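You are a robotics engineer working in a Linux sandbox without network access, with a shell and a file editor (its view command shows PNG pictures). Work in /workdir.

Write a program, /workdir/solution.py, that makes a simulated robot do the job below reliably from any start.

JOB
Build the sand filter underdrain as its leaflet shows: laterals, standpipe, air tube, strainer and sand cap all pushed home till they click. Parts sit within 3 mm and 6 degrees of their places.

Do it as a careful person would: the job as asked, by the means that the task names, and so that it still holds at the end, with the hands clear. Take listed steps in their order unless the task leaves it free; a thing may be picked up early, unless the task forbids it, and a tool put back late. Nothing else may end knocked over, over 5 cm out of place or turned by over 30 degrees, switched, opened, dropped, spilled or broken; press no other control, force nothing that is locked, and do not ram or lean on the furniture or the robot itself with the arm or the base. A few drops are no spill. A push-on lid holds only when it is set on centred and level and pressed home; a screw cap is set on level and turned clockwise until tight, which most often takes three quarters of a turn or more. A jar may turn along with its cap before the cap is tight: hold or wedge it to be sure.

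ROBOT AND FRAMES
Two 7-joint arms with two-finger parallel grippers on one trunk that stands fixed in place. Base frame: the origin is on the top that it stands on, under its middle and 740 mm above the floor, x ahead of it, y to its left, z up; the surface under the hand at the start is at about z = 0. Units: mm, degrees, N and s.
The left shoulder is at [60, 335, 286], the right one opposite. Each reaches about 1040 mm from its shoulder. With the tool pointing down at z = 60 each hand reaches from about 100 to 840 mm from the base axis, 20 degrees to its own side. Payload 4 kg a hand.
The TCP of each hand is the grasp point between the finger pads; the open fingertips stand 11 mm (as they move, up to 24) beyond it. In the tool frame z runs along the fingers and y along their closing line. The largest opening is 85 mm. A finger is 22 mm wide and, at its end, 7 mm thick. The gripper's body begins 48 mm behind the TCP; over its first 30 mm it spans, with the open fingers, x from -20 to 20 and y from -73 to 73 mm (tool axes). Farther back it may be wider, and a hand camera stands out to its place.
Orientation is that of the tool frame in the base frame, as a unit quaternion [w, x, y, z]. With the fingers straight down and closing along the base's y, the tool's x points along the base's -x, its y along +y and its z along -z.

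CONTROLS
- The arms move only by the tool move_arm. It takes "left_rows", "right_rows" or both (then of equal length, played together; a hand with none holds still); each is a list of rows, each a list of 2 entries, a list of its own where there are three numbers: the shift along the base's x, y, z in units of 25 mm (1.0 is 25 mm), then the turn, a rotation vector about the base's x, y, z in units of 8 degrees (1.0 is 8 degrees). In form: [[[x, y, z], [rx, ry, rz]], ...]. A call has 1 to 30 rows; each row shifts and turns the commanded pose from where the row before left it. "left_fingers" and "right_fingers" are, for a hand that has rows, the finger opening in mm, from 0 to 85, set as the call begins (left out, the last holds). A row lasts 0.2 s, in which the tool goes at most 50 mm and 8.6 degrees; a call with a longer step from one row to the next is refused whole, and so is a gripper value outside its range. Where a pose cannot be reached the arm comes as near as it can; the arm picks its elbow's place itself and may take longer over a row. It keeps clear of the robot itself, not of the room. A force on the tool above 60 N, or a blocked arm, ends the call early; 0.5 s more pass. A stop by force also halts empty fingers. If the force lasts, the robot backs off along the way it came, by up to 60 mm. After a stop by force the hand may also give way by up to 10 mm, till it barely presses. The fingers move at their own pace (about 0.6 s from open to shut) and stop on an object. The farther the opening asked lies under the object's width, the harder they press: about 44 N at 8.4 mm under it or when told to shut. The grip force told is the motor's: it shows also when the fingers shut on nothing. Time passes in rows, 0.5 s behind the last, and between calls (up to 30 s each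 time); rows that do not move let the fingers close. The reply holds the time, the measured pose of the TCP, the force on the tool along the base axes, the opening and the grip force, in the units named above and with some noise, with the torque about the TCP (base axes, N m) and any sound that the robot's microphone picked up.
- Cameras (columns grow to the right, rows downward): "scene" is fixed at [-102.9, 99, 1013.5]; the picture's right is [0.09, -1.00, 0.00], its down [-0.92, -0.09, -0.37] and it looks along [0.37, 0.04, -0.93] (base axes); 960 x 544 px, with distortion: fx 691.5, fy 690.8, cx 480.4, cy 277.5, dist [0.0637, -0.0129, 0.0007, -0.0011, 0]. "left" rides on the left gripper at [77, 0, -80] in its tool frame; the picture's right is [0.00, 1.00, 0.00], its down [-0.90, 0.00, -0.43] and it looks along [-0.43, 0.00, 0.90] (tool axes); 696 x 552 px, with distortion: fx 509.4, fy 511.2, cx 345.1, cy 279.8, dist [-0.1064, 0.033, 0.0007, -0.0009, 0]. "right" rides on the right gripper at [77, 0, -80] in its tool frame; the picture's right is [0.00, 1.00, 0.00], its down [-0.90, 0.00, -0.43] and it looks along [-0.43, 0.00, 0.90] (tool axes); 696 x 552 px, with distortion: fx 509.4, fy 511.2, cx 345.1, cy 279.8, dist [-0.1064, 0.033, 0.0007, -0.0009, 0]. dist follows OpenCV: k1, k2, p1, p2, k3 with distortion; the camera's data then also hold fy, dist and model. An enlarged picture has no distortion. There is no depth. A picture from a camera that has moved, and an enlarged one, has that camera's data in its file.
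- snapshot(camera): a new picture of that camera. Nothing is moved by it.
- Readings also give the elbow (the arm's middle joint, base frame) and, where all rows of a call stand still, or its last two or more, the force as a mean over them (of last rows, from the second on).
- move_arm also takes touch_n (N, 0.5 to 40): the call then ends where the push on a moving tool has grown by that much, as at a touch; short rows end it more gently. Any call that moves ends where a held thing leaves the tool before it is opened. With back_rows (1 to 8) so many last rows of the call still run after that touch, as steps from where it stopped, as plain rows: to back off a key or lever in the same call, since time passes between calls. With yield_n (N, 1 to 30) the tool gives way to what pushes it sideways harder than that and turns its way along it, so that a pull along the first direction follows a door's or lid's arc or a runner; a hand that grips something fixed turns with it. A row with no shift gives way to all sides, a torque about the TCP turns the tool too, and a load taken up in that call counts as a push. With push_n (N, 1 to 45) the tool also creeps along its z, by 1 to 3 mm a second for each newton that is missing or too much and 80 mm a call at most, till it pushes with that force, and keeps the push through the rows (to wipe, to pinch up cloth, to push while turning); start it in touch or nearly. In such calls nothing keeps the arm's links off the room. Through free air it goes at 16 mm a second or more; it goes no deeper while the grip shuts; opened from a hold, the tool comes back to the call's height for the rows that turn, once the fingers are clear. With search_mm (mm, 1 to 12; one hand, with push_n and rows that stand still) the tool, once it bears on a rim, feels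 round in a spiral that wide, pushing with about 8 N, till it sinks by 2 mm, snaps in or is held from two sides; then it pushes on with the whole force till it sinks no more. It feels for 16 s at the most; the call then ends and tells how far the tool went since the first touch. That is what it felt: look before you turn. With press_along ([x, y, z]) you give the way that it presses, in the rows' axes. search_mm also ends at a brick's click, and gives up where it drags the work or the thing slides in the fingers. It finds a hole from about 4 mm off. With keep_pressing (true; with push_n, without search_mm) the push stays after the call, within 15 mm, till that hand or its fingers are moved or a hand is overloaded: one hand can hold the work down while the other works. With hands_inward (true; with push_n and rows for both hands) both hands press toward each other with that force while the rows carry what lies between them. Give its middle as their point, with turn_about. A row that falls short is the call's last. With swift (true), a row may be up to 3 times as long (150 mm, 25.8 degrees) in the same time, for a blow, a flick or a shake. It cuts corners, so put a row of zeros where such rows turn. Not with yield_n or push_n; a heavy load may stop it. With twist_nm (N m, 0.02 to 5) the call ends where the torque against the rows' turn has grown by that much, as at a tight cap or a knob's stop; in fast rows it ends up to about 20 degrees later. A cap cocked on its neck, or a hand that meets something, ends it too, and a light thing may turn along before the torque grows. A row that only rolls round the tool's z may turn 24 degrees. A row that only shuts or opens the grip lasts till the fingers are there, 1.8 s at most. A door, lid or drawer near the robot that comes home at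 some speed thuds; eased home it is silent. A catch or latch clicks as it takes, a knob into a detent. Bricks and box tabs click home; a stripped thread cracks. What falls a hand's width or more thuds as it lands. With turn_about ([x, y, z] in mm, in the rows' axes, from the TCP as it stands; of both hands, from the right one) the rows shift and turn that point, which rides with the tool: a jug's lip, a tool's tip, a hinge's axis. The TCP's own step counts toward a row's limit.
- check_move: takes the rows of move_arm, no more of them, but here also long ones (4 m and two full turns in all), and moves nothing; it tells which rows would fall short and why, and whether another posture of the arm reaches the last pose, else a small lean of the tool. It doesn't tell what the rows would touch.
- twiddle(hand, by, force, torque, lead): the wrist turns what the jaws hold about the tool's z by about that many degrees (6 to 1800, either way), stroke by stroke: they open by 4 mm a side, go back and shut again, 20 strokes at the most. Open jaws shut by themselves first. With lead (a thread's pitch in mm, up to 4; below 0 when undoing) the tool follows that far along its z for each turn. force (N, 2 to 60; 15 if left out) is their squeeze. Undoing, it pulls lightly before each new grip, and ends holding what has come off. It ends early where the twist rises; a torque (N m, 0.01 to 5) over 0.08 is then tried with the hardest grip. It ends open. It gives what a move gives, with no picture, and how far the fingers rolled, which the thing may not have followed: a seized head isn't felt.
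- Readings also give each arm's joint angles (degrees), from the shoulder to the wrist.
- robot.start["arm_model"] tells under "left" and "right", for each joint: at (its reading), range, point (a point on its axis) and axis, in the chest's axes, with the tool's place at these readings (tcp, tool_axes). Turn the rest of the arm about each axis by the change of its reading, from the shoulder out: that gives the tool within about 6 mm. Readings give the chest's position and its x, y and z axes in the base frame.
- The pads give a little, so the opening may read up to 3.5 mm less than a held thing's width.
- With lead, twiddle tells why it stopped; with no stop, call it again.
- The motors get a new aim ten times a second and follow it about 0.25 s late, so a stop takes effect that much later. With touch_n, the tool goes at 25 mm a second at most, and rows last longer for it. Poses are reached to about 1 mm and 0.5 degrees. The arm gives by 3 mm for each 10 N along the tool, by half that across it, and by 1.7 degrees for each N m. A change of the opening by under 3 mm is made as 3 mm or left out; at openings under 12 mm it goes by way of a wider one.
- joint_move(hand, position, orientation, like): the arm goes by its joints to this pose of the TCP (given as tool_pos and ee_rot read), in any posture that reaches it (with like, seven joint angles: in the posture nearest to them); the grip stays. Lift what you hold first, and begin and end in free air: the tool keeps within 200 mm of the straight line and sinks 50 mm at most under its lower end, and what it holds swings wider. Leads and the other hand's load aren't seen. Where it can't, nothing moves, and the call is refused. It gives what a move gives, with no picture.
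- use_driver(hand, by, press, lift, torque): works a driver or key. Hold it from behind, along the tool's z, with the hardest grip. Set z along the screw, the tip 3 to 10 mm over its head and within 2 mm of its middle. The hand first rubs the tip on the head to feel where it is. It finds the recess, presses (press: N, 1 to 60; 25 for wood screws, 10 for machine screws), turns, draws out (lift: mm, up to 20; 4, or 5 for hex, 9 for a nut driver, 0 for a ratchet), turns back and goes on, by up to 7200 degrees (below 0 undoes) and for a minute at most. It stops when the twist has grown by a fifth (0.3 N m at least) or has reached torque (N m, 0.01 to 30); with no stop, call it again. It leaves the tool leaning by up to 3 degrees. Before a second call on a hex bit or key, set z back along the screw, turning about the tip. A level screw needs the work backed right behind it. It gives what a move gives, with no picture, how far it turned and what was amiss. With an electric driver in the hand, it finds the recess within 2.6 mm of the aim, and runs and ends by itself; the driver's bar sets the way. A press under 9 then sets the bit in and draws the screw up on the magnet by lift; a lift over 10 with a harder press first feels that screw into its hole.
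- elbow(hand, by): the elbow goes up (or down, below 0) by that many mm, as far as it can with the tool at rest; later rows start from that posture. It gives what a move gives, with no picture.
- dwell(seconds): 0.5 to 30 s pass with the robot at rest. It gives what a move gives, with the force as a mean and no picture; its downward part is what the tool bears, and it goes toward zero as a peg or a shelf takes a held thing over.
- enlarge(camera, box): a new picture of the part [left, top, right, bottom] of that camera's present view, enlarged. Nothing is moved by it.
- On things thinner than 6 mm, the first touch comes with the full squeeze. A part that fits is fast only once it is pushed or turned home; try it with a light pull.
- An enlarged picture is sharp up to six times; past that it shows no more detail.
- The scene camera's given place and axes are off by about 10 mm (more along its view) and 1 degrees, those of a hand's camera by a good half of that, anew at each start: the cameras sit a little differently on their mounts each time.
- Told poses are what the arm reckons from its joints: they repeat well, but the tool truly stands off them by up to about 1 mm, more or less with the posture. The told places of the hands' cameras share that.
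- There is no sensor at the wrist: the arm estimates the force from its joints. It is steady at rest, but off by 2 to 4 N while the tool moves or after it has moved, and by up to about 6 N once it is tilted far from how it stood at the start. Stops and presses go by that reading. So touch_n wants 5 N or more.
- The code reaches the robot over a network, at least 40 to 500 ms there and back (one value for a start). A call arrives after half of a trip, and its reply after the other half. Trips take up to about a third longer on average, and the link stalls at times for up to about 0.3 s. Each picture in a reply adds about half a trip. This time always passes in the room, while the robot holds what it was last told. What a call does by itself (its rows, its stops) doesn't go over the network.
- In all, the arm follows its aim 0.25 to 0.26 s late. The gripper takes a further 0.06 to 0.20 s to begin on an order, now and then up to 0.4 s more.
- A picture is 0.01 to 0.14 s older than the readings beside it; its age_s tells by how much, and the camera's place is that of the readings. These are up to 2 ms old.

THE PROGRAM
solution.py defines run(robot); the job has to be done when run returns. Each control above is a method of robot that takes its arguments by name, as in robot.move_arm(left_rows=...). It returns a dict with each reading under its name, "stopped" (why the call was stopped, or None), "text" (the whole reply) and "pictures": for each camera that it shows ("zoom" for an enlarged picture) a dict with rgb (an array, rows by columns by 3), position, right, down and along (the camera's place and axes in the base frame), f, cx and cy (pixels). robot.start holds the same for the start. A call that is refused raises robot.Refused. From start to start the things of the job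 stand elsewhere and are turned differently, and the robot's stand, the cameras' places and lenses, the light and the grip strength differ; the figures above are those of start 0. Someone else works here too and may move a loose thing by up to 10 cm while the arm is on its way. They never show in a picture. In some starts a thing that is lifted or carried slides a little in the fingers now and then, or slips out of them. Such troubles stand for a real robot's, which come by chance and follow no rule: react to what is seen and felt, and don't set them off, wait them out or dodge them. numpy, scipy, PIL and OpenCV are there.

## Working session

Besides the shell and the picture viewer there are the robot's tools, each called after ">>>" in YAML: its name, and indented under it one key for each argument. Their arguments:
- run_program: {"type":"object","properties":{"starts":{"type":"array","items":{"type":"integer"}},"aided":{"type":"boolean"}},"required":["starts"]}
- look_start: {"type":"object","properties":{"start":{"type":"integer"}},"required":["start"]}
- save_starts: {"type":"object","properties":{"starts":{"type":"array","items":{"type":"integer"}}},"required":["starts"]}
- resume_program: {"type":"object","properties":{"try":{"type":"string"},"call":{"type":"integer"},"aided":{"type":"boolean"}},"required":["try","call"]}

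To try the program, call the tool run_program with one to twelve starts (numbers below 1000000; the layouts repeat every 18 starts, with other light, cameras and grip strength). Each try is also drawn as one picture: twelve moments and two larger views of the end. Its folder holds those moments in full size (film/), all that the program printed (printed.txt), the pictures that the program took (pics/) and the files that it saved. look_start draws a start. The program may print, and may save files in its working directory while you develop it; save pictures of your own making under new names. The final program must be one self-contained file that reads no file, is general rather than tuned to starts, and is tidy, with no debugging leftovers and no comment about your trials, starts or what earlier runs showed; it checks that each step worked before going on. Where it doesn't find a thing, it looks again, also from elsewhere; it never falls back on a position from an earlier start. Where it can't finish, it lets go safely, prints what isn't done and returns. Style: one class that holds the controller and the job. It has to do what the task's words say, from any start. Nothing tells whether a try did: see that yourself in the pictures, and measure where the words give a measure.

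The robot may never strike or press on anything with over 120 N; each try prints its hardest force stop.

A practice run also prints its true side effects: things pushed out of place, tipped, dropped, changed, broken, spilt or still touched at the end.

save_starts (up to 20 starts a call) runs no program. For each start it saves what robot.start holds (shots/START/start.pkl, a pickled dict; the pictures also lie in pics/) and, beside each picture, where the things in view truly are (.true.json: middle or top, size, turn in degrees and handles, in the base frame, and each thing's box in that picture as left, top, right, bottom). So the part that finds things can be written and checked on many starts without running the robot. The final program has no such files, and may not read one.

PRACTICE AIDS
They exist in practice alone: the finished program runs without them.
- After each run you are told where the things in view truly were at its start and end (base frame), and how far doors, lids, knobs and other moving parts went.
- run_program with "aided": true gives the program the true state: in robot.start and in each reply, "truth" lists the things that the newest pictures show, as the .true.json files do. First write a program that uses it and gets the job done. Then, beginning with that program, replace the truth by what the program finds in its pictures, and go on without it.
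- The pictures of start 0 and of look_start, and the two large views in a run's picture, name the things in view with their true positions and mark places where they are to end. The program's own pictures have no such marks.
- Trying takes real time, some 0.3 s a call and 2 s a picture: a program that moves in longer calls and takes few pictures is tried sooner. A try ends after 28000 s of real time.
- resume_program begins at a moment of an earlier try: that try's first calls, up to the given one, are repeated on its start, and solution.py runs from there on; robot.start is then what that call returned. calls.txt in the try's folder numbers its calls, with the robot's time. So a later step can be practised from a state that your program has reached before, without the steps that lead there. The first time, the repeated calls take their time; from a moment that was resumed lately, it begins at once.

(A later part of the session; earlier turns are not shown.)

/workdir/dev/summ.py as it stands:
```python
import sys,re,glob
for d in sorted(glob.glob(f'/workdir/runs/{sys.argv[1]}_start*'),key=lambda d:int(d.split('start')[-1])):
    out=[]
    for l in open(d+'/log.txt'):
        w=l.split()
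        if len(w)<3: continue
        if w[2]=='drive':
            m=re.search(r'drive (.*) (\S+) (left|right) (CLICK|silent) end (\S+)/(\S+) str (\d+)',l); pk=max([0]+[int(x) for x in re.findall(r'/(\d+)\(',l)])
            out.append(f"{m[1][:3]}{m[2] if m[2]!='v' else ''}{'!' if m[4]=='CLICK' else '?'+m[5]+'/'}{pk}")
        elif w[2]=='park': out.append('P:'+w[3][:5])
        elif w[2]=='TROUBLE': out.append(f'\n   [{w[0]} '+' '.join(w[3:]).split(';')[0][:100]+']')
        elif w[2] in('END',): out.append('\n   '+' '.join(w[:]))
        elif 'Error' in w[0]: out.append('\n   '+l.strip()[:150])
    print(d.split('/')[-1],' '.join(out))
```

>>> run_program:
  starts: [3,112,113,114,116,117,118,119,120,121,122,125]
  aided: true

```text
start 3: the program ran to its end; ended at 2094 s after 1381 calls; force stops 0; side effects: none; picture: runs/022_start3/film.png
truly, at the start (base frame, mm): tube brace middle [414.0, -52.0, 15.0], turned -17.0 degrees; diffuser basket middle [257.0, -147.0, 34.0], turned 69.0 degrees; slotted lateral middle [212.0, 302.0, 27.0], turned 0.0 degrees; slotted lateral middle [264.0, 302.0, 27.0], turned 0.0 degrees; slotted lateral middle [316.0, 302.0, 27.0], turned 0.0 degrees; slotted lateral middle [368.0, 302.0, 27.0], turned 0.0 degrees; slotted lateral middle [420.0, 302.0, 27.0], turned 0.0 degrees; slotted lateral middle [472.0, 302.0, 27.0], turned 0.0 degrees; grey standpipe middle [320.0, -222.0, 31.0], turned -90.0 degrees; air tube middle [489.0, -116.0, 27.0], turned 180.0 degrees; air strainer middle [184.0, 95.0, 17.0], turned -140.0 degrees; sand cap middle [232.0, -64.0, 18.0], turned 40.0 degrees; underdrain hub middle [320.0, 60.0, 44.0], turned -90.0 degrees; vacuum head leaflet middle [619.0, 390.0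, 133.0], turned -90.0 degrees; underdrain board middle [340.0, 60.0, 14.0], turned -90.0 degrees; underdrain leaflet middle [619.0, -40.0, 133.0], turned -90.0 degrees
truly, at the end (base frame, mm): tube brace middle [422.0, -79.0, 15.0], turned 0.0 degrees; diffuser basket middle [259.0, -144.0, 34.0], turned 69.0 degrees; slotted lateral middle [309.0, 155.0, 39.0], turned 9.0 degrees; slotted lateral middle [252.0, 5.0, 39.0], turned -51.0 degrees; slotted lateral middle [396.0, 121.0, 39.0], turned -51.0 degrees; slotted lateral middle [338.0, -28.0, 39.0], turned -171.0 degrees; slotted lateral middle [410.0, 24.0, 42.0], turned -51.0 degrees; slotted lateral middle [237.0, 97.0, 39.0], turned 69.0 degrees; grey standpipe middle [322.0, -218.0, 31.0], turned -90.0 degrees; air tube middle [491.0, -113.0, 27.0], turned 180.0 degrees; air strainer middle [243.0, 195.0, 17.0], turned -90.0 degrees; sand cap middle [462.0, 94.0, 18.0], turned 18.0 degrees; kit box leaflet middle [504.0, -460.0, 121.0], turned -90.0 degrees; orange swim shorts middle [360.0, 573.0, 9.0], its own corners (two of the hem, then the upper outer ends) [[422.0, 391.0, 4.0], [436.0, 411.0, 13.0], [514.0, 525.0, 2.0], [514.0, 514.0, 14.0]], the middle of its top edge [518.0, 704.0, 17.0], 33% lying open; teal swim shirt middle [304.0, -419.0, 11.0], its own corners (two of the hem, then the upper outer ends) [[280.0, -299.0, 13.0], [346.0, -301.0, 9.0], [374.0, -388.0, 9.0], [232.0, -386.0, 11.0]], the middle of its top edge [302.0, -294.0, 8.0], 27% lying open; silver electrode plate middle [165.0, -585.0, 71.0], turned -90.0 degrees
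END t 2094.2

start 112: the program ran to its end; ended at 1535 s after 997 calls; force stops 0; side effects: none; picture: runs/022_start112/film.png
truly, at the start (base frame, mm): tube brace middle [153.0, 127.0, 15.0], turned -12.0 degrees; diffuser basket middle [372.0, 127.0, 34.0], turned -105.0 degrees; slotted lateral middle [162.0, 352.0, 27.0], turned 0.0 degrees; slotted lateral middle [214.0, 352.0, 27.0], turned 0.0 degrees; slotted lateral middle [266.0, 352.0, 27.0], turned 0.0 degrees; slotted lateral middle [318.0, 352.0, 27.0], turned 0.0 degrees; slotted lateral middle [370.0, 352.0, 27.0], turned 0.0 degrees; slotted lateral middle [422.0, 352.0, 27.0], turned 0.0 degrees; grey standpipe middle [270.0, -172.0, 31.0], turned -90.0 degrees; air tube middle [439.0, -66.0, 27.0], turned 180.0 degrees; air strainer middle [317.0, 33.0, 17.0], turned 19.0 degrees; sand cap middle [118.0, 19.0, 16.0], turned 71.0 degrees; vacuum head leaflet middle [569.0, 440.0, 133.0], turned -90.0 degrees; orange swim shorts middle [310.0, 623.0, 9.0], its own corners (two of the hem, then the upper outer ends) [[372.0, 441.0, 4.0], [386.0, 461.0, 13.0], [464.0, 575.0, 2.0], [464.0, 564.0, 14.0]], the middle of its top edge [468.0, 754.0, 17.0], 33% lying open; underdrain hub middle [270.0, 110.0, 44.0], turned -90.0 degrees; underdrain leaflet middle [569.0, 10.0, 133.0], turned -90.0 degrees
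truly, at the end (base frame, mm): tube brace middle [261.0, 115.0, 215.0], turned -92.0 degrees; diffuser basket middle [272.0, 115.0, 246.0], turned -124.0 degrees; slotted lateral middle [276.0, 207.0, 39.0], turned -2.0 degrees; slotted lateral middle [269.0, 22.0, 39.0], turned 178.0 degrees; slotted lateral middle [354.0, 158.0, 39.0], turned -62.0 degrees; slotted lateral middle [351.0, 66.0, 39.0], turned -122.0 degrees; slotted lateral middle [191.0, 71.0, 39.0], turned -62.0 degrees; slotted lateral middle [194.0, 164.0, 39.0], turned 58.0 degrees; grey standpipe middle [272.0, 115.0, 175.0], turned 46.0 degrees; air tube middle [236.0, 116.0, 171.0], turned -31.0 degrees; air strainer middle [236.0, 116.0, 290.0], turned -61.0 degrees; sand cap middle [272.0, 115.0, 289.0], turned 21.0 degrees; kit box leaflet middle [456.0, -409.0, 121.0], turned -90.0 degrees; orange swim shorts middle [310.0, 623.0, 9.0], its own corners (two of the hem, then the upper outer ends) [[372.0, 441.0, 4.0], [386.0, 461.0, 13.0], [464.0, 575.0, 2.0], [464.0, 564.0, 14.0]], the middle of its top edge [468.0, 754.0, 17.0], 33% lying open; vacuum head leaflet middle [569.0, 440.0, 133.0], turned -90.0 degrees; teal swim shirt middle [254.0, -369.0, 11.0], its own corners (two of the hem, then the upper outer ends) [[230.0, -249.0, 13.0], [296.0, -251.0, 9.0], [324.0, -338.0, 9.0], [182.0, -336.0, 11.0]], the middle of its top edge [252.0, -244.0, 8.0], 27% lying open
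truly, parts that move: kitchen scale tare button slides from 0 (shut) to 2 (open) mm: -0 at the start, -0 to -0 on the way, -0 at the end
END t 1535.3

start 113: the program ran to its end; ended at 1475 s after 941 calls; force stops 0; side effects: none; picture: runs/022_start113/film.png
truly, at the start (base frame, mm): tube brace middle [136.0, 70.0, 15.0], turned 112.0 degrees; diffuser basket middle [136.0, -8.0, 34.0], turned 103.0 degrees; slotted lateral middle [162.0, 302.0, 27.0], turned 0.0 degrees; slotted lateral middle [214.0, 302.0, 27.0], turned 0.0 degrees; slotted lateral middle [266.0, 302.0, 27.0], turned 0.0 degrees; slotted lateral middle [318.0, 302.0, 27.0], turned 0.0 degrees; slotted lateral middle [370.0, 302.0, 27.0], turned 0.0 degrees; slotted lateral middle [422.0, 302.0, 27.0], turned 0.0 degrees; grey standpipe middle [270.0, -222.0, 31.0], turned -90.0 degrees; air tube middle [439.0, -116.0, 27.0], turned 180.0 degrees; air strainer middle [167.0, 138.0, 17.0], turned -153.0 degrees; sand cap middle [242.0, -129.0, 18.0], turned 66.0 degrees; underdrain leaflet middle [569.0, -40.0, 133.0], turned -90.0 degrees; vacuum head leaflet middle [569.0, 390.0, 133.0], turned -90.0 degrees; underdrain hub middle [270.0, 60.0, 44.0], turned -90.0 degrees; underdrain board middle [290.0, 60.0, 14.0], turned -90.0 degrees
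truly, at the end (base frame, mm): tube brace middle [261.0, 61.0, 215.0], turned -89.0 degrees; diffuser basket middle [273.0, 61.0, 246.0], turned 70.0 degrees; slotted lateral middle [192.0, 106.0, 39.0], turned -119.0 degrees; slotted lateral middle [271.0, 154.0, 39.0], turned 1.0 degrees; slotted lateral middle [352.0, 110.0, 39.0], turned -59.0 degrees; slotted lateral middle [275.0, -31.0, 39.0], turned -179.0 degrees; slotted lateral middle [354.0, 17.0, 39.0], turned -119.0 degrees; slotted lateral middle [194.0, 14.0, 39.0], turned -59.0 degrees; grey standpipe middle [273.0, 62.0, 175.0], turned 50.0 degrees; air tube middle [237.0, 61.0, 171.0], turned -43.0 degrees; air strainer middle [237.0, 61.0, 290.0], turned 162.0 degrees; sand cap middle [273.0, 62.0, 289.0], turned 13.0 degrees; kit box leaflet middle [454.0, -460.0, 121.0], turned -90.0 degrees; orange swim shorts middle [310.0, 573.0, 9.0], its own corners (two of the hem, then the upper outer ends) [[372.0, 391.0, 4.0], [386.0, 411.0, 13.0], [464.0, 525.0, 2.0], [464.0, 514.0, 14.0]], the middle of its top edge [468.0, 704.0, 17.0], 33% lying open; teal swim shirt middle [254.0, -419.0, 11.0], its own corners (two of the hem, then the upper outer ends) [[230.0, -299.0, 13.0], [296.0, -301.0, 9.0], [324.0, -388.0, 9.0], [182.0, -386.0, 11.0]], the middle of its top edge [252.0, -294.0, 8.0], 27% lying open; vacuum head leaflet middle [569.0, 390.0, 133.0], turned -90.0 degrees
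truly, parts that move: kitchen scale tare button slides from 0 (shut) to 2 (open) mm: -0 at the start, -0 to -0 on the way, -0 at the end
END t 1474.5

start 114: the program ran to its end; ended at 1325 s after 954 calls; force stops 0; side effects: none; picture: runs/022_start114/film.png
truly, at the start (base frame, mm): tube brace middle [215.0, 178.0, 15.0], turned 94.0 degrees; diffuser basket middle [112.0, -70.0, 25.0], turned -103.0 degrees; slotted lateral middle [212.0, 302.0, 27.0], turned 0.0 degrees; slotted lateral middle [264.0, 302.0, 27.0], turned 0.0 degrees; slotted lateral middle [316.0, 302.0, 27.0], turned 0.0 degrees; slotted lateral middle [368.0, 302.0, 27.0], turned 0.0 degrees; slotted lateral middle [420.0, 302.0, 27.0], turned 0.0 degrees; slotted lateral middle [472.0, 302.0, 27.0], turned 0.0 degrees; grey standpipe middle [320.0, -222.0, 31.0], turned -90.0 degrees; air tube middle [489.0, -116.0, 27.0], turned 180.0 degrees; air strainer middle [398.0, -79.0, 17.0], turned 151.0 degrees; sand cap middle [184.0, 61.0, 18.0], turned 114.0 degrees; underdrain hub middle [320.0, 60.0, 44.0], turned -90.0 degrees; underdrain board middle [340.0, 60.0, 14.0], turned -90.0 degrees; orange swim shorts middle [360.0, 573.0, 9.0], its own corners (two of the hem, then the upper outer ends) [[422.0, 391.0, 4.0], [436.0, 411.0, 13.0], [514.0, 525.0, 2.0], [514.0, 514.0, 14.0]], the middle of its top edge [518.0, 704.0, 17.0], 33% lying open; vacuum head leaflet middle [619.0, 390.0, 133.0], turned -90.0 degrees
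truly, at the end (base frame, mm): tube brace middle [291.0, 56.0, 215.0], turned -92.0 degrees; diffuser basket middle [304.0, 55.0, 246.0], turned -65.0 degrees; slotted lateral middle [224.0, 104.0, 39.0], turned 59.0 degrees; slotted lateral middle [222.0, 12.0, 39.0], turned -62.0 degrees; slotted lateral middle [384.0, 100.0, 39.0], turned -61.0 degrees; slotted lateral middle [301.0, -37.0, 39.0], turned 179.0 degrees; slotted lateral middle [382.0, 7.0, 39.0], turned -121.0 degrees; slotted lateral middle [305.0, 148.0, 39.0], turned -1.0 degrees; grey standpipe middle [303.0, 56.0, 175.0], turned 47.0 degrees; air tube middle [267.0, 57.0, 171.0], turned -47.0 degrees; air strainer middle [267.0, 57.0, 290.0], turned -125.0 degrees; sand cap middle [303.0, 56.0, 289.0], turned -177.0 degrees; kit box leaflet middle [504.0, -460.0, 121.0], turned -90.0 degrees; orange swim shorts middle [360.0, 573.0, 9.0], its own corners (two of the hem, then the upper outer ends) [[422.0, 391.0, 4.0], [436.0, 411.0, 13.0], [514.0, 525.0, 2.0], [514.0, 514.0, 14.0]], the middle of its top edge [518.0, 704.0, 17.0], 33% lying open; teal swim shirt middle [304.0, -419.0, 11.0], its own corners (two of the hem, then the upper outer ends) [[280.0, -299.0, 13.0], [346.0, -301.0, 9.0], [374.0, -388.0, 9.0], [232.0, -386.0, 11.0]], the middle of its top edge [302.0, -294.0, 8.0], 27% lying open; silver electrode plate middle [165.0, -585.0, 71.0], turned -90.0 degrees
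END t 1324.8

start 116: the program ran to its end; ended at 1493 s after 965 calls; force stops 0; side effects: none; picture: runs/022_start116/film.png
truly, at the start (base frame, mm): tube brace middle [134.0, 142.0, 15.0], turned 154.0 degrees; diffuser basket middle [204.0, -6.0, 34.0], turned 113.0 degrees; slotted lateral middle [162.0, 352.0, 27.0], turned 0.0 degrees; slotted lateral middle [214.0, 352.0, 27.0], turned 0.0 degrees; slotted lateral middle [266.0, 352.0, 27.0], turned 0.0 degrees; slotted lateral middle [318.0, 352.0, 27.0], turned 0.0 degrees; slotted lateral middle [370.0, 352.0, 27.0], turned 0.0 degrees; slotted lateral middle [422.0, 352.0, 27.0], turned 0.0 degrees; grey standpipe middle [270.0, -172.0, 31.0], turned -90.0 degrees; air tube middle [439.0, -66.0, 27.0], turned 180.0 degrees; air strainer middle [142.0, 217.0, 17.0], turned -77.0 degrees; sand cap middle [391.0, 56.0, 18.0], turned -26.0 degrees; vacuum head leaflet middle [569.0, 440.0, 133.0], turned -90.0 degrees; orange swim shorts middle [310.0, 623.0, 9.0], its own corners (two of the hem, then the upper outer ends) [[372.0, 441.0, 4.0], [386.0, 461.0, 13.0], [464.0, 575.0, 2.0], [464.0, 564.0, 14.0]], the middle of its top edge [468.0, 754.0, 17.0], 33% lying open; underdrain leaflet middle [569.0, 10.0, 133.0], turned -90.0 degrees; underdrain hub middle [270.0, 110.0, 44.0], turned -90.0 degrees
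truly, at the end (base frame, mm): tube brace middle [261.0, 114.0, 215.0], turned -90.0 degrees; diffuser basket middle [273.0, 115.0, 246.0], turned 63.0 degrees; slotted lateral middle [274.0, 207.0, 39.0], turned -1.0 degrees; slotted lateral middle [272.0, 22.0, 39.0], turned -1.0 degrees; slotted lateral middle [354.0, 159.0, 39.0], turned -61.0 degrees; slotted lateral middle [352.0, 67.0, 39.0], turned -121.0 degrees; slotted lateral middle [194.0, 161.0, 39.0], turned 59.0 degrees; slotted lateral middle [192.0, 69.0, 39.0], turned 119.0 degrees; grey standpipe middle [273.0, 114.0, 175.0], turned 48.0 degrees; air tube middle [237.0, 115.0, 171.0], turned -31.0 degrees; air strainer middle [237.0, 115.0, 290.0], turned -64.0 degrees; sand cap middle [273.0, 114.0, 289.0], turned -16.0 degrees; kit box leaflet middle [455.0, -410.0, 121.0], turned -90.0 degrees; orange swim shorts middle [310.0, 623.0, 9.0], its own corners (two of the hem, then the upper outer ends) [[372.0, 441.0, 4.0], [386.0, 461.0, 13.0], [464.0, 575.0, 2.0], [464.0, 564.0, 14.0]], the middle of its top edge [468.0, 754.0, 17.0], 33% lying open; vacuum head leaflet middle [569.0, 440.0, 133.0], turned -90.0 degrees; teal swim shirt middle [254.0, -369.0, 11.0], its own corners (two of the hem, then the upper outer ends) [[230.0, -249.0, 13.0], [296.0, -251.0, 9.0], [324.0, -338.0, 9.0], [182.0, -336.0, 11.0]], the middle of its top edge [252.0, -244.0, 8.0], 27% lying open
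truly, parts that move: kitchen scale tare button slides from 0 (shut) to 2 (open) mm: -0 at the start, -0 to -0 on the way, -0 at the end
END t 1493.2

start 117: the program ran to its end; ended at 920 s after 622 calls; force stops 1, the hardest at 73 N; side effects: vacuum leaflet was pushed out of place; picture: runs/022_start117/film.png
truly, at the start (base frame, mm): tube brace middle [391.0, -4.0, 15.0], turned 20.0 degrees; diffuser basket middle [156.0, 19.0, 34.0], turned -25.0 degrees; slotted lateral middle [162.0, 352.0, 27.0], turned 0.0 degrees; slotted lateral middle [214.0, 352.0, 27.0], turned 0.0 degrees; slotted lateral middle [266.0, 352.0, 27.0], turned 0.0 degrees; slotted lateral middle [318.0, 352.0, 27.0], turned 0.0 degrees; slotted lateral middle [370.0, 352.0, 27.0], turned 0.0 degrees; slotted lateral middle [422.0, 352.0, 27.0], turned 0.0 degrees; grey standpipe middle [270.0, -172.0, 31.0], turned -90.0 degrees; air tube middle [439.0, -66.0, 27.0], turned 180.0 degrees; air strainer middle [403.0, 214.0, 17.0], turned -103.0 degrees; sand cap middle [259.0, -9.0, 18.0], turned 110.0 degrees; underdrain leaflet middle [569.0, 10.0, 133.0], turned -90.0 degrees; orange swim shorts middle [310.0, 623.0, 9.0], its own corners (two of the hem, then the upper outer ends) [[372.0, 441.0, 4.0], [386.0, 461.0, 13.0], [464.0, 575.0, 2.0], [464.0, 564.0, 14.0]], the middle of its top edge [468.0, 754.0, 17.0], 33% lying open; underdrain hub middle [270.0, 110.0, 44.0], turned -90.0 degrees; underdrain board middle [290.0, 110.0, 14.0], turned -90.0 degrees
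truly, at the end (base frame, mm): tube brace middle [345.0, -62.0, 15.0], turned 2.0 degrees; diffuser basket middle [165.0, -54.0, 34.0], turned -9.0 degrees; slotted lateral middle [253.0, 211.0, 39.0], turned 4.0 degrees; slotted lateral middle [266.0, 27.0, 39.0], turned -176.0 degrees; slotted lateral middle [336.0, 171.0, 39.0], turned -56.0 degrees; slotted lateral middle [342.0, 78.0, 39.0], turned -116.0 degrees; slotted lateral middle [183.0, 68.0, 39.0], turned -56.0 degrees; slotted lateral middle [399.0, 370.0, 27.0], turned 2.0 degrees; grey standpipe middle [271.0, -162.0, 31.0], turned -88.0 degrees; air tube middle [434.0, -49.0, 27.0], turned -178.0 degrees; air strainer middle [406.0, 111.0, 17.0], turned 153.0 degrees; sand cap middle [335.0, 254.0, 18.0], turned 85.0 degrees; underdrain leaflet middle [442.0, 140.0, 149.0], turned -75.0 degrees; vacuum head leaflet middle [564.0, 575.0, 133.0], turned -95.0 degrees; underdrain hub middle [259.0, 119.0, 44.0], turned -86.0 degrees; orange swim shorts middle [310.0, 623.0, 9.0], its own corners (two of the hem, then the upper outer ends) [[372.0, 441.0, 3.0], [386.0, 461.0, 13.0], [465.0, 575.0, 2.0], [464.0, 565.0, 14.0]], the middle of its top edge [467.0, 755.0, 16.0], 33% lying open
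truly, parts that move: kitchen scale tare button slides from 0 (shut) to 2 (open) mm: -0 at the start, -0 to -0 on the way, -0 at the end
CRASH ust be '
            'at least two-dimensional' % a.ndim)
numpy.linalg.LinAlgError: 0-dimensional array given. Array must be at least two-dimensional

END t 919.8

start 118: the program ran to its end; ended at 1343 s after 883 calls; force stops 0; side effects: none; picture: runs/022_start118/film.png
truly, at the start (base frame, mm): diffuser basket middle [238.0, -4.0, 34.0], turned 106.0 degrees; slotted lateral middle [212.0, 352.0, 27.0], turned 0.0 degrees; slotted lateral middle [264.0, 352.0, 27.0], turned 0.0 degrees; slotted lateral middle [316.0, 352.0, 27.0], turned 0.0 degrees; slotted lateral middle [368.0, 352.0, 27.0], turned 0.0 degrees; slotted lateral middle [420.0, 352.0, 27.0], turned 0.0 degrees; slotted lateral middle [472.0, 352.0, 27.0], turned 0.0 degrees; grey standpipe middle [320.0, -172.0, 31.0], turned -90.0 degrees; air tube middle [489.0, -66.0, 27.0], turned 180.0 degrees; air strainer middle [490.0, 254.0, 17.0], turned 91.0 degrees; sand cap middle [441.0, -32.0, 18.0], turned -161.0 degrees; underdrain hub middle [320.0, 110.0, 44.0], turned -90.0 degrees; vacuum head leaflet middle [619.0, 440.0, 133.0], turned -90.0 degrees; underdrain board middle [340.0, 110.0, 14.0], turned -90.0 degrees; underdrain leaflet middle [619.0, 10.0, 133.0], turned -90.0 degrees; orange swim shorts middle [360.0, 623.0, 9.0], its own corners (two of the hem, then the upper outer ends) [[422.0, 441.0, 4.0], [436.0, 461.0, 13.0], [514.0, 575.0, 2.0], [514.0, 564.0, 14.0]], the middle of its top edge [518.0, 754.0, 17.0], 33% lying open
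truly, at the end (base frame, mm): tube brace middle [312.0, 115.0, 215.0], turned -91.0 degrees; diffuser basket middle [323.0, 115.0, 246.0], turned 89.0 degrees; slotted lateral middle [324.0, 207.0, 39.0], turned -1.0 degrees; slotted lateral middle [322.0, 23.0, 39.0], turned 179.0 degrees; slotted lateral middle [404.0, 160.0, 39.0], turned -61.0 degrees; slotted lateral middle [243.0, 70.0, 39.0], turned -61.0 degrees; slotted lateral middle [403.0, 68.0, 39.0], turned -121.0 degrees; slotted lateral middle [244.0, 162.0, 39.0], turned -121.0 degrees; grey standpipe middle [323.0, 115.0, 175.0], turned 33.0 degrees; air tube middle [287.0, 115.0, 171.0], turned -31.0 degrees; air strainer middle [287.0, 115.0, 290.0], turned -147.0 degrees; sand cap middle [323.0, 115.0, 289.0], turned -72.0 degrees; kit box leaflet middle [504.0, -410.0, 121.0], turned -90.0 degrees; orange swim shorts middle [360.0, 623.0, 9.0], its own corners (two of the hem, then the upper outer ends) [[422.0, 441.0, 4.0], [436.0, 461.0, 13.0], [514.0, 575.0, 2.0], [514.0, 564.0, 14.0]], the middle of its top edge [518.0, 754.0, 17.0], 33% lying open; teal swim shirt middle [304.0, -369.0, 11.0], its own corners (two of the hem, then the upper outer ends) [[280.0, -249.0, 13.0], [346.0, -251.0, 9.0], [374.0, -338.0, 9.0], [232.0, -336.0, 11.0]], the middle of its top edge [302.0, -244.0, 8.0], 27% lying open; silver electrode plate middle [165.0, -535.0, 71.0], turned -90.0 degrees
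truly, parts that move: kitchen scale tare button slides from 0 (shut) to 2 (open) mm: -0 at the start, -0 to -0 on the way, -0 at the end
END t 1343.2

start 119: the program ran to its end; ended at 1504 s after 958 calls; force stops 0; side effects: none; picture: runs/022_start119/film.png
truly, at the start (base frame, mm): tube brace middle [233.0, -68.0, 15.0], turned -146.0 degrees; diffuser basket middle [289.0, -156.0, 34.0], turned 10.0 degrees; slotted lateral middle [212.0, 302.0, 27.0], turned 0.0 degrees; slotted lateral middle [264.0, 302.0, 27.0], turned 0.0 degrees; slotted lateral middle [316.0, 302.0, 27.0], turned 0.0 degrees; slotted lateral middle [368.0, 302.0, 27.0], turned 0.0 degrees; slotted lateral middle [420.0, 302.0, 27.0], turned 0.0 degrees; slotted lateral middle [472.0, 302.0, 27.0], turned 0.0 degrees; grey standpipe middle [320.0, -222.0, 31.0], turned -90.0 degrees; air tube middle [489.0, -116.0, 27.0], turned 180.0 degrees; air strainer middle [479.0, 209.0, 17.0], turned 53.0 degrees; sand cap middle [227.0, 39.0, 18.0], turned -117.0 degrees; underdrain leaflet middle [619.0, -40.0, 133.0], turned -90.0 degrees; underdrain hub middle [320.0, 60.0, 44.0], turned -90.0 degrees; underdrain board middle [340.0, 60.0, 14.0], turned -90.0 degrees; vacuum head leaflet middle [619.0, 390.0, 133.0], turned -90.0 degrees
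truly, at the end (base frame, mm): tube brace middle [311.0, 63.0, 215.0], turned 90.0 degrees; diffuser basket middle [324.0, 63.0, 246.0], turned 32.0 degrees; slotted lateral middle [322.0, 156.0, 39.0], turned 1.0 degrees; slotted lateral middle [244.0, 16.0, 39.0], turned -59.0 degrees; slotted lateral middle [403.0, 111.0, 39.0], turned -59.0 degrees; slotted lateral middle [325.0, -29.0, 39.0], turned -179.0 degrees; slotted lateral middle [404.0, 19.0, 39.0], turned -119.0 degrees; slotted lateral middle [243.0, 108.0, 39.0], turned 61.0 degrees; grey standpipe middle [323.0, 64.0, 175.0], turned 34.0 degrees; air tube middle [287.0, 63.0, 171.0], turned -45.0 degrees; air strainer middle [287.0, 63.0, 290.0], turned -159.0 degrees; sand cap middle [323.0, 64.0, 289.0], turned -108.0 degrees; kit box leaflet middle [504.0, -460.0, 121.0], turned -90.0 degrees; orange swim shorts middle [360.0, 573.0, 9.0], its own corners (two of the hem, then the upper outer ends) [[422.0, 391.0, 4.0], [436.0, 411.0, 13.0], [514.0, 525.0, 2.0], [514.0, 514.0, 14.0]], the middle of its top edge [518.0, 704.0, 17.0], 33% lying open; teal swim shirt middle [304.0, -419.0, 11.0], its own corners (two of the hem, then the upper outer ends) [[280.0, -299.0, 13.0], [346.0, -301.0, 9.0], [374.0, -388.0, 9.0], [232.0, -386.0, 11.0]], the middle of its top edge [302.0, -294.0, 8.0], 27% lying open; silver electrode plate middle [165.0, -585.0, 71.0], turned -90.0 degrees
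truly, parts that move: kitchen scale tare button slides from 0 (shut) to 2 (open) mm: -0 at the start, -0 to -0 on the way, -0 at the end
END t 1503.4

start 120: the program ran to its end; ended at 1777 s after 975 calls; force stops 0; side effects: none; picture: runs/022_start120/film.png
truly, at the start (base frame, mm): tube brace middle [405.0, 184.0, 15.0], turned -29.0 degrees; diffuser basket middle [222.0, 4.0, 34.0], turned 171.0 degrees; slotted lateral middle [162.0, 352.0, 27.0], turned 0.0 degrees; slotted lateral middle [214.0, 352.0, 27.0], turned 0.0 degrees; slotted lateral middle [266.0, 352.0, 27.0], turned 0.0 degrees; slotted lateral middle [318.0, 352.0, 27.0], turned 0.0 degrees; slotted lateral middle [370.0, 352.0, 27.0], turned 0.0 degrees; slotted lateral middle [422.0, 352.0, 27.0], turned 0.0 degrees; grey standpipe middle [270.0, -172.0, 31.0], turned -90.0 degrees; air tube middle [439.0, -66.0, 27.0], turned 180.0 degrees; air strainer middle [245.0, -69.0, 17.0], turned 51.0 degrees; sand cap middle [137.0, -33.0, 18.0], turned -9.0 degrees; underdrain hub middle [270.0, 110.0, 44.0], turned -90.0 degrees; underdrain leaflet middle [569.0, 10.0, 133.0], turned -90.0 degrees; underdrain board middle [290.0, 110.0, 14.0], turned -90.0 degrees; vacuum head leaflet middle [569.0, 440.0, 133.0], turned -90.0 degrees
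truly, at the end (base frame, mm): tube brace middle [261.0, 114.0, 215.0], turned -87.0 degrees; diffuser basket middle [273.0, 116.0, 246.0], turned 131.0 degrees; slotted lateral middle [278.0, 23.0, 39.0], turned -177.0 degrees; slotted lateral middle [355.0, 73.0, 39.0], turned -117.0 degrees; slotted lateral middle [350.0, 165.0, 39.0], turned -57.0 degrees; slotted lateral middle [196.0, 64.0, 39.0], turned -57.0 degrees; slotted lateral middle [268.0, 207.0, 39.0], turned 3.0 degrees; slotted lateral middle [191.0, 157.0, 39.0], turned 63.0 degrees; grey standpipe middle [273.0, 115.0, 175.0], turned 38.0 degrees; air tube middle [237.0, 113.0, 171.0], turned -27.0 degrees; air strainer middle [237.0, 113.0, 290.0], turned 79.0 degrees; sand cap middle [273.0, 115.0, 289.0], turned -90.0 degrees; kit box leaflet middle [457.0, -410.0, 121.0], turned -90.0 degrees; orange swim shorts middle [310.0, 623.0, 9.0], its own corners (two of the hem, then the upper outer ends) [[372.0, 441.0, 4.0], [386.0, 461.0, 13.0], [464.0, 575.0, 2.0], [464.0, 564.0, 14.0]], the middle of its top edge [468.0, 754.0, 17.0], 33% lying open; vacuum head leaflet middle [569.0, 440.0, 133.0], turned -90.0 degrees; teal swim shirt middle [254.0, -369.0, 11.0], its own corners (two of the hem, then the upper outer ends) [[230.0, -249.0, 13.0], [296.0, -251.0, 9.0], [324.0, -338.0, 9.0], [182.0, -336.0, 11.0]], the middle of its top edge [252.0, -244.0, 8.0], 27% lying open
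END t 1777.1

start 121: the program ran to its end; ended at 1433 s after 904 calls; force stops 0; side effects: none; picture: runs/022_start121/film.png
truly, at the start (base frame, mm): tube brace middle [198.0, -24.0, 15.0], turned -115.0 degrees; diffuser basket middle [381.0, 38.0, 34.0], turned 117.0 degrees; slotted lateral middle [162.0, 352.0, 27.0], turned 0.0 degrees; slotted lateral middle [214.0, 352.0, 27.0], turned 0.0 degrees; slotted lateral middle [266.0, 352.0, 27.0], turned 0.0 degrees; slotted lateral middle [318.0, 352.0, 27.0], turned 0.0 degrees; slotted lateral middle [370.0, 352.0, 27.0], turned 0.0 degrees; slotted lateral middle [422.0, 352.0, 27.0], turned 0.0 degrees; grey standpipe middle [270.0, -172.0, 31.0], turned -90.0 degrees; air tube middle [439.0, -66.0, 27.0], turned 180.0 degrees; air strainer middle [140.0, 155.0, 17.0], turned 150.0 degrees; sand cap middle [210.0, -111.0, 18.0], turned 85.0 degrees; underdrain leaflet middle [569.0, 10.0, 133.0], turned -90.0 degrees; underdrain hub middle [270.0, 110.0, 44.0], turned -90.0 degrees; vacuum head leaflet middle [569.0, 440.0, 133.0], turned -90.0 degrees; underdrain board middle [290.0, 110.0, 14.0], turned -90.0 degrees
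truly, at the end (base frame, mm): tube brace middle [261.0, 114.0, 215.0], turned -90.0 degrees; diffuser basket middle [272.0, 114.0, 246.0], turned 70.0 degrees; slotted lateral middle [274.0, 206.0, 39.0], turned 0.0 degrees; slotted lateral middle [272.0, 22.0, 39.0], turned 180.0 degrees; slotted lateral middle [353.0, 160.0, 39.0], turned -60.0 degrees; slotted lateral middle [353.0, 67.0, 39.0], turned -120.0 degrees; slotted lateral middle [193.0, 68.0, 39.0], turned -61.0 degrees; slotted lateral middle [193.0, 161.0, 39.0], turned 60.0 degrees; grey standpipe middle [273.0, 114.0, 175.0], turned 48.0 degrees; air tube middle [237.0, 114.0, 171.0], turned -31.0 degrees; air strainer middle [237.0, 114.0, 290.0], turned 175.0 degrees; sand cap middle [273.0, 114.0, 289.0], turned 178.0 degrees; kit box leaflet middle [454.0, -410.0, 121.0], turned -90.0 degrees; orange swim shorts middle [310.0, 623.0, 9.0], its own corners (two of the hem, then the upper outer ends) [[372.0, 441.0, 4.0], [386.0, 461.0, 13.0], [464.0, 575.0, 2.0], [464.0, 564.0, 14.0]], the middle of its top edge [468.0, 754.0, 17.0], 33% lying open; vacuum head leaflet middle [569.0, 440.0, 133.0], turned -90.0 degrees; teal swim shirt middle [254.0, -369.0, 11.0], its own corners (two of the hem, then the upper outer ends) [[230.0, -249.0, 13.0], [296.0, -251.0, 9.0], [324.0, -338.0, 9.0], [182.0, -336.0, 11.0]], the middle of its top edge [252.0, -244.0, 8.0], 27% lying open
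truly, parts that move: kitchen scale tare button slides from 0 (shut) to 2 (open) mm: -0 at the start, -0 to -0 on the way, -0 at the end
END t 1433.1

start 122: the program ran to its end; ended at 1569 s after 1048 calls; force stops 0; side effects: ud diffuser is still touched; picture: runs/022_start122/film.png
truly, at the start (base frame, mm): tube brace middle [399.0, 2.0, 15.0], turned 179.0 degrees; diffuser basket middle [67.0, 101.0, 25.0], turned -81.0 degrees; slotted lateral middle [162.0, 352.0, 27.0], turned 0.0 degrees; slotted lateral middle [214.0, 352.0, 27.0], turned 0.0 degrees; slotted lateral middle [266.0, 352.0, 27.0], turned 0.0 degrees; slotted lateral middle [318.0, 352.0, 27.0], turned 0.0 degrees; slotted lateral middle [370.0, 352.0, 27.0], turned 0.0 degrees; slotted lateral middle [422.0, 352.0, 27.0], turned 0.0 degrees; grey standpipe middle [270.0, -172.0, 31.0], turned -90.0 degrees; air tube middle [439.0, -66.0, 27.0], turned -180.0 degrees; air strainer middle [162.0, 183.0, 17.0], turned 106.0 degrees; sand cap middle [286.0, 14.0, 18.0], turned 9.0 degrees; vacuum head leaflet middle [569.0, 440.0, 133.0], turned -90.0 degrees; underdrain leaflet middle [569.0, 10.0, 133.0], turned -90.0 degrees; underdrain hub middle [270.0, 110.0, 44.0], turned -90.0 degrees; underdrain board middle [290.0, 110.0, 14.0], turned -90.0 degrees
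truly, at the end (base frame, mm): diffuser basket middle [298.0, -253.0, 391.0], turned -117.0 degrees; slotted lateral middle [277.0, 19.0, 39.0], turned 2.0 degrees; slotted lateral middle [352.0, 161.0, 39.0], turned -58.0 degrees; slotted lateral middle [355.0, 68.0, 39.0], turned -118.0 degrees; slotted lateral middle [195.0, 63.0, 39.0], turned -58.0 degrees; slotted lateral middle [192.0, 155.0, 39.0], turned 62.0 degrees; grey standpipe middle [274.0, 112.0, 175.0], turned 50.0 degrees; air tube middle [238.0, 110.0, 171.0], turned -28.0 degrees; air strainer middle [354.0, -38.0, 17.0], turned -61.0 degrees; sand cap middle [352.0, 242.0, 18.0], turned 4.0 degrees; kit box leaflet middle [455.0, -410.0, 121.0], turned -90.0 degrees; teal swim shirt middle [254.0, -369.0, 11.0], its own corners (two of the hem, then the upper outer ends) [[231.0, -249.0, 13.0], [296.0, -251.0, 9.0], [324.0, -338.0, 9.0], [182.0, -336.0, 11.0]], the middle of its top edge [252.0, -244.0, 8.0], 27% lying open
truly, parts that move: kitchen scale tare button slides from 0 (shut) to 2 (open) mm: -0 at the start, -0 to -0 on the way, -0 at the end
CRASH ~~~~~~~~~~~
ValueError: matmul: Input operand 0 does not have enough dimensions (has 0, gufunc core with signature (n?,k),(k,m?)->(n?,m?) requires 1)

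END t 1568.7

start 125: the program ran to its end; ended at 1276 s after 921 calls; force stops 0; side effects: none; picture: runs/022_start125/film.png
truly, at the start (base frame, mm): tube brace middle [187.0, -3.0, 15.0], turned 109.0 degrees; diffuser basket middle [410.0, -121.0, 34.0], turned -94.0 degrees; slotted lateral middle [212.0, 302.0, 27.0], turned 0.0 degrees; slotted lateral middle [264.0, 302.0, 27.0], turned 0.0 degrees; slotted lateral middle [316.0, 302.0, 27.0], turned 0.0 degrees; slotted lateral middle [368.0, 302.0, 27.0], turned 0.0 degrees; slotted lateral middle [420.0, 302.0, 27.0], turned 0.0 degrees; slotted lateral middle [472.0, 302.0, 27.0], turned 0.0 degrees; grey standpipe middle [320.0, -222.0, 31.0], turned -90.0 degrees; air tube middle [489.0, -116.0, 27.0], turned 180.0 degrees; air strainer middle [255.0, -103.0, 17.0], turned -11.0 degrees; sand cap middle [167.0, -88.0, 16.0], turned -137.0 degrees; underdrain hub middle [320.0, 60.0, 44.0], turned -90.0 degrees; underdrain board middle [340.0, 60.0, 14.0], turned -90.0 degrees; underdrain leaflet middle [619.0, -40.0, 133.0], turned -90.0 degrees; vacuum head leaflet middle [619.0, 390.0, 133.0], turned -90.0 degrees
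truly, at the end (base frame, mm): tube brace middle [313.0, 69.0, 215.0], turned -89.0 degrees; diffuser basket middle [325.0, 68.0, 246.0], turned -99.0 degrees; slotted lateral middle [324.0, 161.0, 39.0], turned 1.0 degrees; slotted lateral middle [245.0, 22.0, 39.0], turned -60.0 degrees; slotted lateral middle [404.0, 116.0, 39.0], turned -59.0 degrees; slotted lateral middle [325.0, -24.0, 39.0], turned -179.0 degrees; slotted lateral middle [405.0, 23.0, 39.0], turned -119.0 degrees; slotted lateral middle [244.0, 114.0, 39.0], turned 61.0 degrees; grey standpipe middle [325.0, 69.0, 175.0], turned 35.0 degrees; air tube middle [289.0, 68.0, 171.0], turned -46.0 degrees; air strainer middle [289.0, 68.0, 290.0], turned -130.0 degrees; sand cap middle [325.0, 69.0, 289.0], turned -70.0 degrees; kit box leaflet middle [504.0, -460.0, 121.0], turned -90.0 degrees; orange swim shorts middle [360.0, 573.0, 9.0], its own corners (two of the hem, then the upper outer ends) [[422.0, 391.0, 4.0], [436.0, 411.0, 13.0], [514.0, 525.0, 2.0], [514.0, 514.0, 14.0]], the middle of its top edge [518.0, 704.0, 17.0], 33% lying open; teal swim shirt middle [304.0, -419.0, 11.0], its own corners (two of the hem, then the upper outer ends) [[280.0, -299.0, 13.0], [346.0, -301.0, 9.0], [374.0, -388.0, 9.0], [232.0, -386.0, 11.0]], the middle of its top edge [302.0, -294.0, 8.0], 27% lying open; silver electrode plate middle [165.0, -585.0, 71.0], turned -90.0 degrees
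END t 1276.2
```

```bash
cd /workdir; python3 dev/summ.py 022 | cut -c1-420
```

```text
022_start3 P:brace P:strai lat30!30 lat90!27 
   [281 the lateral is not in the fingers] lat210!16 lat270!18 lat330?-6.7/39 PRE330?-6.2/1 
   [545 the lateral is not in its seat] 
   [575 the lateral is not where it was] 
   [620 the right hand was stopped in row 9 (right hand): the force on the tool changed by as much as was as] P:brace P:cap lat159?1.4/12 PRE159!31 
   [1060 the lateral is not to be seen] 
   [1123 the lateral is not to be seen] 
   [1186 the lateral is not to be seen] 
   [1249 the lateral is not to be seen] 
   [1312 the lateral is not to be seen] 
   [1375 the lateral is not to be seen] 
   1381 2094.2 END cpu 220 undone ['lateral', 'standpipe', 'air tube', 'brace', 'basket', 'strainer', 'cap']
022_start112 P:brace P:baske P:strai P:cap 
   [184 the lateral is not where it was] lat30!34 lat90!29 lat270!30 lat330!34 lat210!24 lat149?0.9/10 PRE149!25 sta!39 air?15.6/9 air?17.0/10 air!8 bra?0.2/9 bas?0.4/10 str!13 cap!26 
   997 1535.3 END cpu 77 undone []
022_start113 P:brace P:baske P:strai P:cap lat30!25 lat150?0.3/11 PRE151!22 lat91!20 lat271!19 lat331!31 lat211!19 sta!23 air!13 bra?-0.0/11 bas?0.5/10 str!14 cap!26 
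   941 1474.5 END cpu 73 undone []
022_start114 P:brace lat30!32 P:baske P:later 
   [212 the lateral is not where it was] lat149?0.0/10 PRE149!21 lat209!32 lat269!20 lat328!25 lat88!32 sta!27 air!12 bra?0.3/11 bas?-0.3/13 str!10 cap!22 
   954 1324.8 END cpu 70 undone []
022_start116 P:brace P:strai P:cap lat30!25 lat90!26 lat270!17 lat330!24 lat150?0.5/13 PRE151!22 lat210?1.2/10 PRE209!30 sta!35 air!17 bra?-0.3/12 bas?0.4/10 str!14 cap!23 
   965 1493.2 END cpu 72 undone []
022_start117 P:brace P:baske P:strai 
   [126 the strainer is not in the fingers] P:strai 
   [158 there is no place to put the strainer down] P:strai P:cap lat30!20 lat90!22 lat269!29 lat330!25 lat209!24 
   [587 the right arm was stopped on its way: stopped (right hand): the force on the tool passed its limit a] 
   [590 the right arm was stopped on its way: stopped (right hand): the held thing left the tool] 
   ValueError: not enough values to unpack (expected 2, got 0) 
   numpy.linalg.LinAlgError: 0-dimensional array given. Array must be at least two-dimensional 
   622 919.8 END cpu 81 undone ['lateral', 'standpipe', 'air tube', 'brace', 'basket', 'strainer', 'cap']
022_start118 P:brace lat30!26 lat90!26 P:baske lat270!20 lat209!30 lat330!24 
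   [470 the lateral is not where it was] lat149!33 sta!29 air!6 bra?-0.3/11 bas?-2.1/11 str!11 cap!23 
   883 1343.2 END cpu 61 undone []
022_start119 P:baske P:cap lat30!34 lat90!34 lat210!23 lat270!20 lat330!34 lat150?1.0/12 PRE150!20 sta!22 air?11.8/12 air!14 
   [692 the left arm was stopped on its way: stopped (left hand): the held thing left the tool] P:brace bra?-0.1/13 bas?-0.2/13 str!12 cap!29 
   958 1503.4 END cpu 71 undone []
022_start120 P:brace P:baske P:strai lat30!33 lat270!23 lat330!37 lat210!21 P:cap lat93!21 lat153?0.2/9 PRE154!24 sta!30 air!11 bra?-0.2/11 bas?-0.1/10 str!12 cap!23 
   975 1777.1 END cpu 83 undone []
022_start121 P:baske 
   [77 the basket is not where it was] P:strai lat30!35 lat90!25 lat270!17 lat330!22 lat210!24 lat149?0.7/11 PRE151!29 sta!27 air!6 bra?-0.1/12 bas?0.0/11 str!14 cap!23 
   904 1433.1 END cpu 65 undone []
022_start122 P:brace P:strai P:cap lat30!36 lat90!22 lat269!17 lat330!26 lat209!28 lat148?1.2/11 PRE149!26 sta!21 air?13.3/13 air?7.2/10 air?13.8/14 air?16.4/10 air?13.3/13 air?14.8/13 air?15.1/11 air?14.5/11 
   [804 the air tube does not go in] air?13.3/12 air?13.4/12 air?13.4/9 air!14 bra?-0.0/10 
   [1004 the left arm finds no free way] 
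   [1007 in recover the left arm finds no free way] 
   [1010 in recover the left arm finds no free way] 
   [1012 in recover the left arm finds no free way] 
   [1046 the board with the hub is not to be seen] 
   ValueError: matmul: Input operand 0 does not have enough dimensions (has 0, gufunc core with signature (n?,k),(k,m?)->(n?,m?) requires 1) 
   1048 1568.7 END cpu 102 undone ['basket', 'strainer', 'cap']
022_start125 P:brace lat30!37 lat90!35 lat210!33 lat270?-6.1/30 PRE270!32 lat330!23 lat150?1.1/12 PRE150!12 sta!20 air?12.0/9 air!11 bra?-0.3/9 bas?0.3/11 str!6 cap!23 
   921 1276.2 END cpu 51 undone []
```

```bash
cd /workdir; awk '$1>=565 || /Error|File/' runs/022_start117/log.txt | cut -c1-230 | tail -42; sed -n 575,592p runs/022_start117/calls.txt | tr '\n' ';'; ls runs/022_start117/film runs/022_start117/dbg | grep -E "state|png" | tr '\n' ' '
```

```text
    m, n = a.shape[-2:]
    ^^^^
ValueError: not enough values to unpack (expected 2, got 0)
During handling of the above exception, another exception occurred:
Traceback (most recent call last):
  File "/workdir/dev/harness.py", line 112, in go
    try: (body or B.build)(b)
         ~~~~~~~~~~~~~~~~~^^^
  File "/workdir/dev/main.py", line 1555, in build
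    if self.attempt(self.next_move):
       ~~~~~~~~~~~~^^^^^^^^^^^^^^^^
  File "/workdir/dev/main.py", line 1543, in attempt
    action()
    ~~~~~~^^
  File "/workdir/dev/main.py", line 1540, in <lambda>
    for action in [lambda: step(*arguments)] + [self.recover] * 3:
                           ~~~~^^^^^^^^^^^^
  File "/workdir/dev/harness.py", line 106, in next_move
    try: return nm()
                ~~^^
  File "/workdir/dev/main.py", line 1504, in next_move
    self.look_over(self.hand)
    ~~~~~~~~~~~~~~^^^^^^^^^^^
  File "/workdir/dev/main.py", line 1054, in look_over
    self.track(view)
    ~~~~~~~~~~^^^^^^
  File "/workdir/dev/harness.py", line 43, in g
    r=f(*a,**k)
  File "/workdir/dev/main.py", line 1033, in track
    fit = self.settle(self.close_up(view, thing.kind, thing.pose, 15), thing, [thing.pose])
  File "/workdir/dev/harness.py", line 43, in g
    r=f(*a,**k)
  File "/workdir/dev/main.py", line 948, in settle
    local = (inv(self.board.pose) @ middle)[:2, 3]
             ~~~^^^^^^^^^^^^^^^^^
numpy.linalg.LinAlgError: 0-dimensional array given. Array must be at least two-dimensional
 622  919.8 END cpu 81 undone ['lateral', 'standpipe', 'air tube', 'brace', 'basket', 'strainer', 'cap']
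575 868.2 s joint_move;576 869.3 s dwell;577 869.3 s snapshot;578 872.4 s joint_move;579 874.3 s joint_move;580 876.0 s joint_move;581 877.8 s joint_move;582 879.8 s joint_move;583 880.8 s move_arm;584 883.2 s joint_move;585 885.8 s joint_move;586 888.3 s joint_move;587 889.7 s joint_move;588 890.8 s dwell;589 891.9 s dwell;590 893.2 s joint_move;591 894.3 s dwell;592 895.4 s dwell;state_0044.pkl state_0079.pkl state_0102.pkl state_0129.pkl state_0167.pkl state_0197.pkl state_0228.pkl state_0294.pkl state_0358.pkl state_0430.pkl state_0499.pkl state_0569.pkl state_0589.pkl state_0592.pkl 00_0s.png 01_38s.png 02_73s.png 03_107s.png 04_159s.png 05_223s.png 06_313s.png 07_432s.png 08_594s.png 09_695s.png 10_814s.png 11_920s.png 
```

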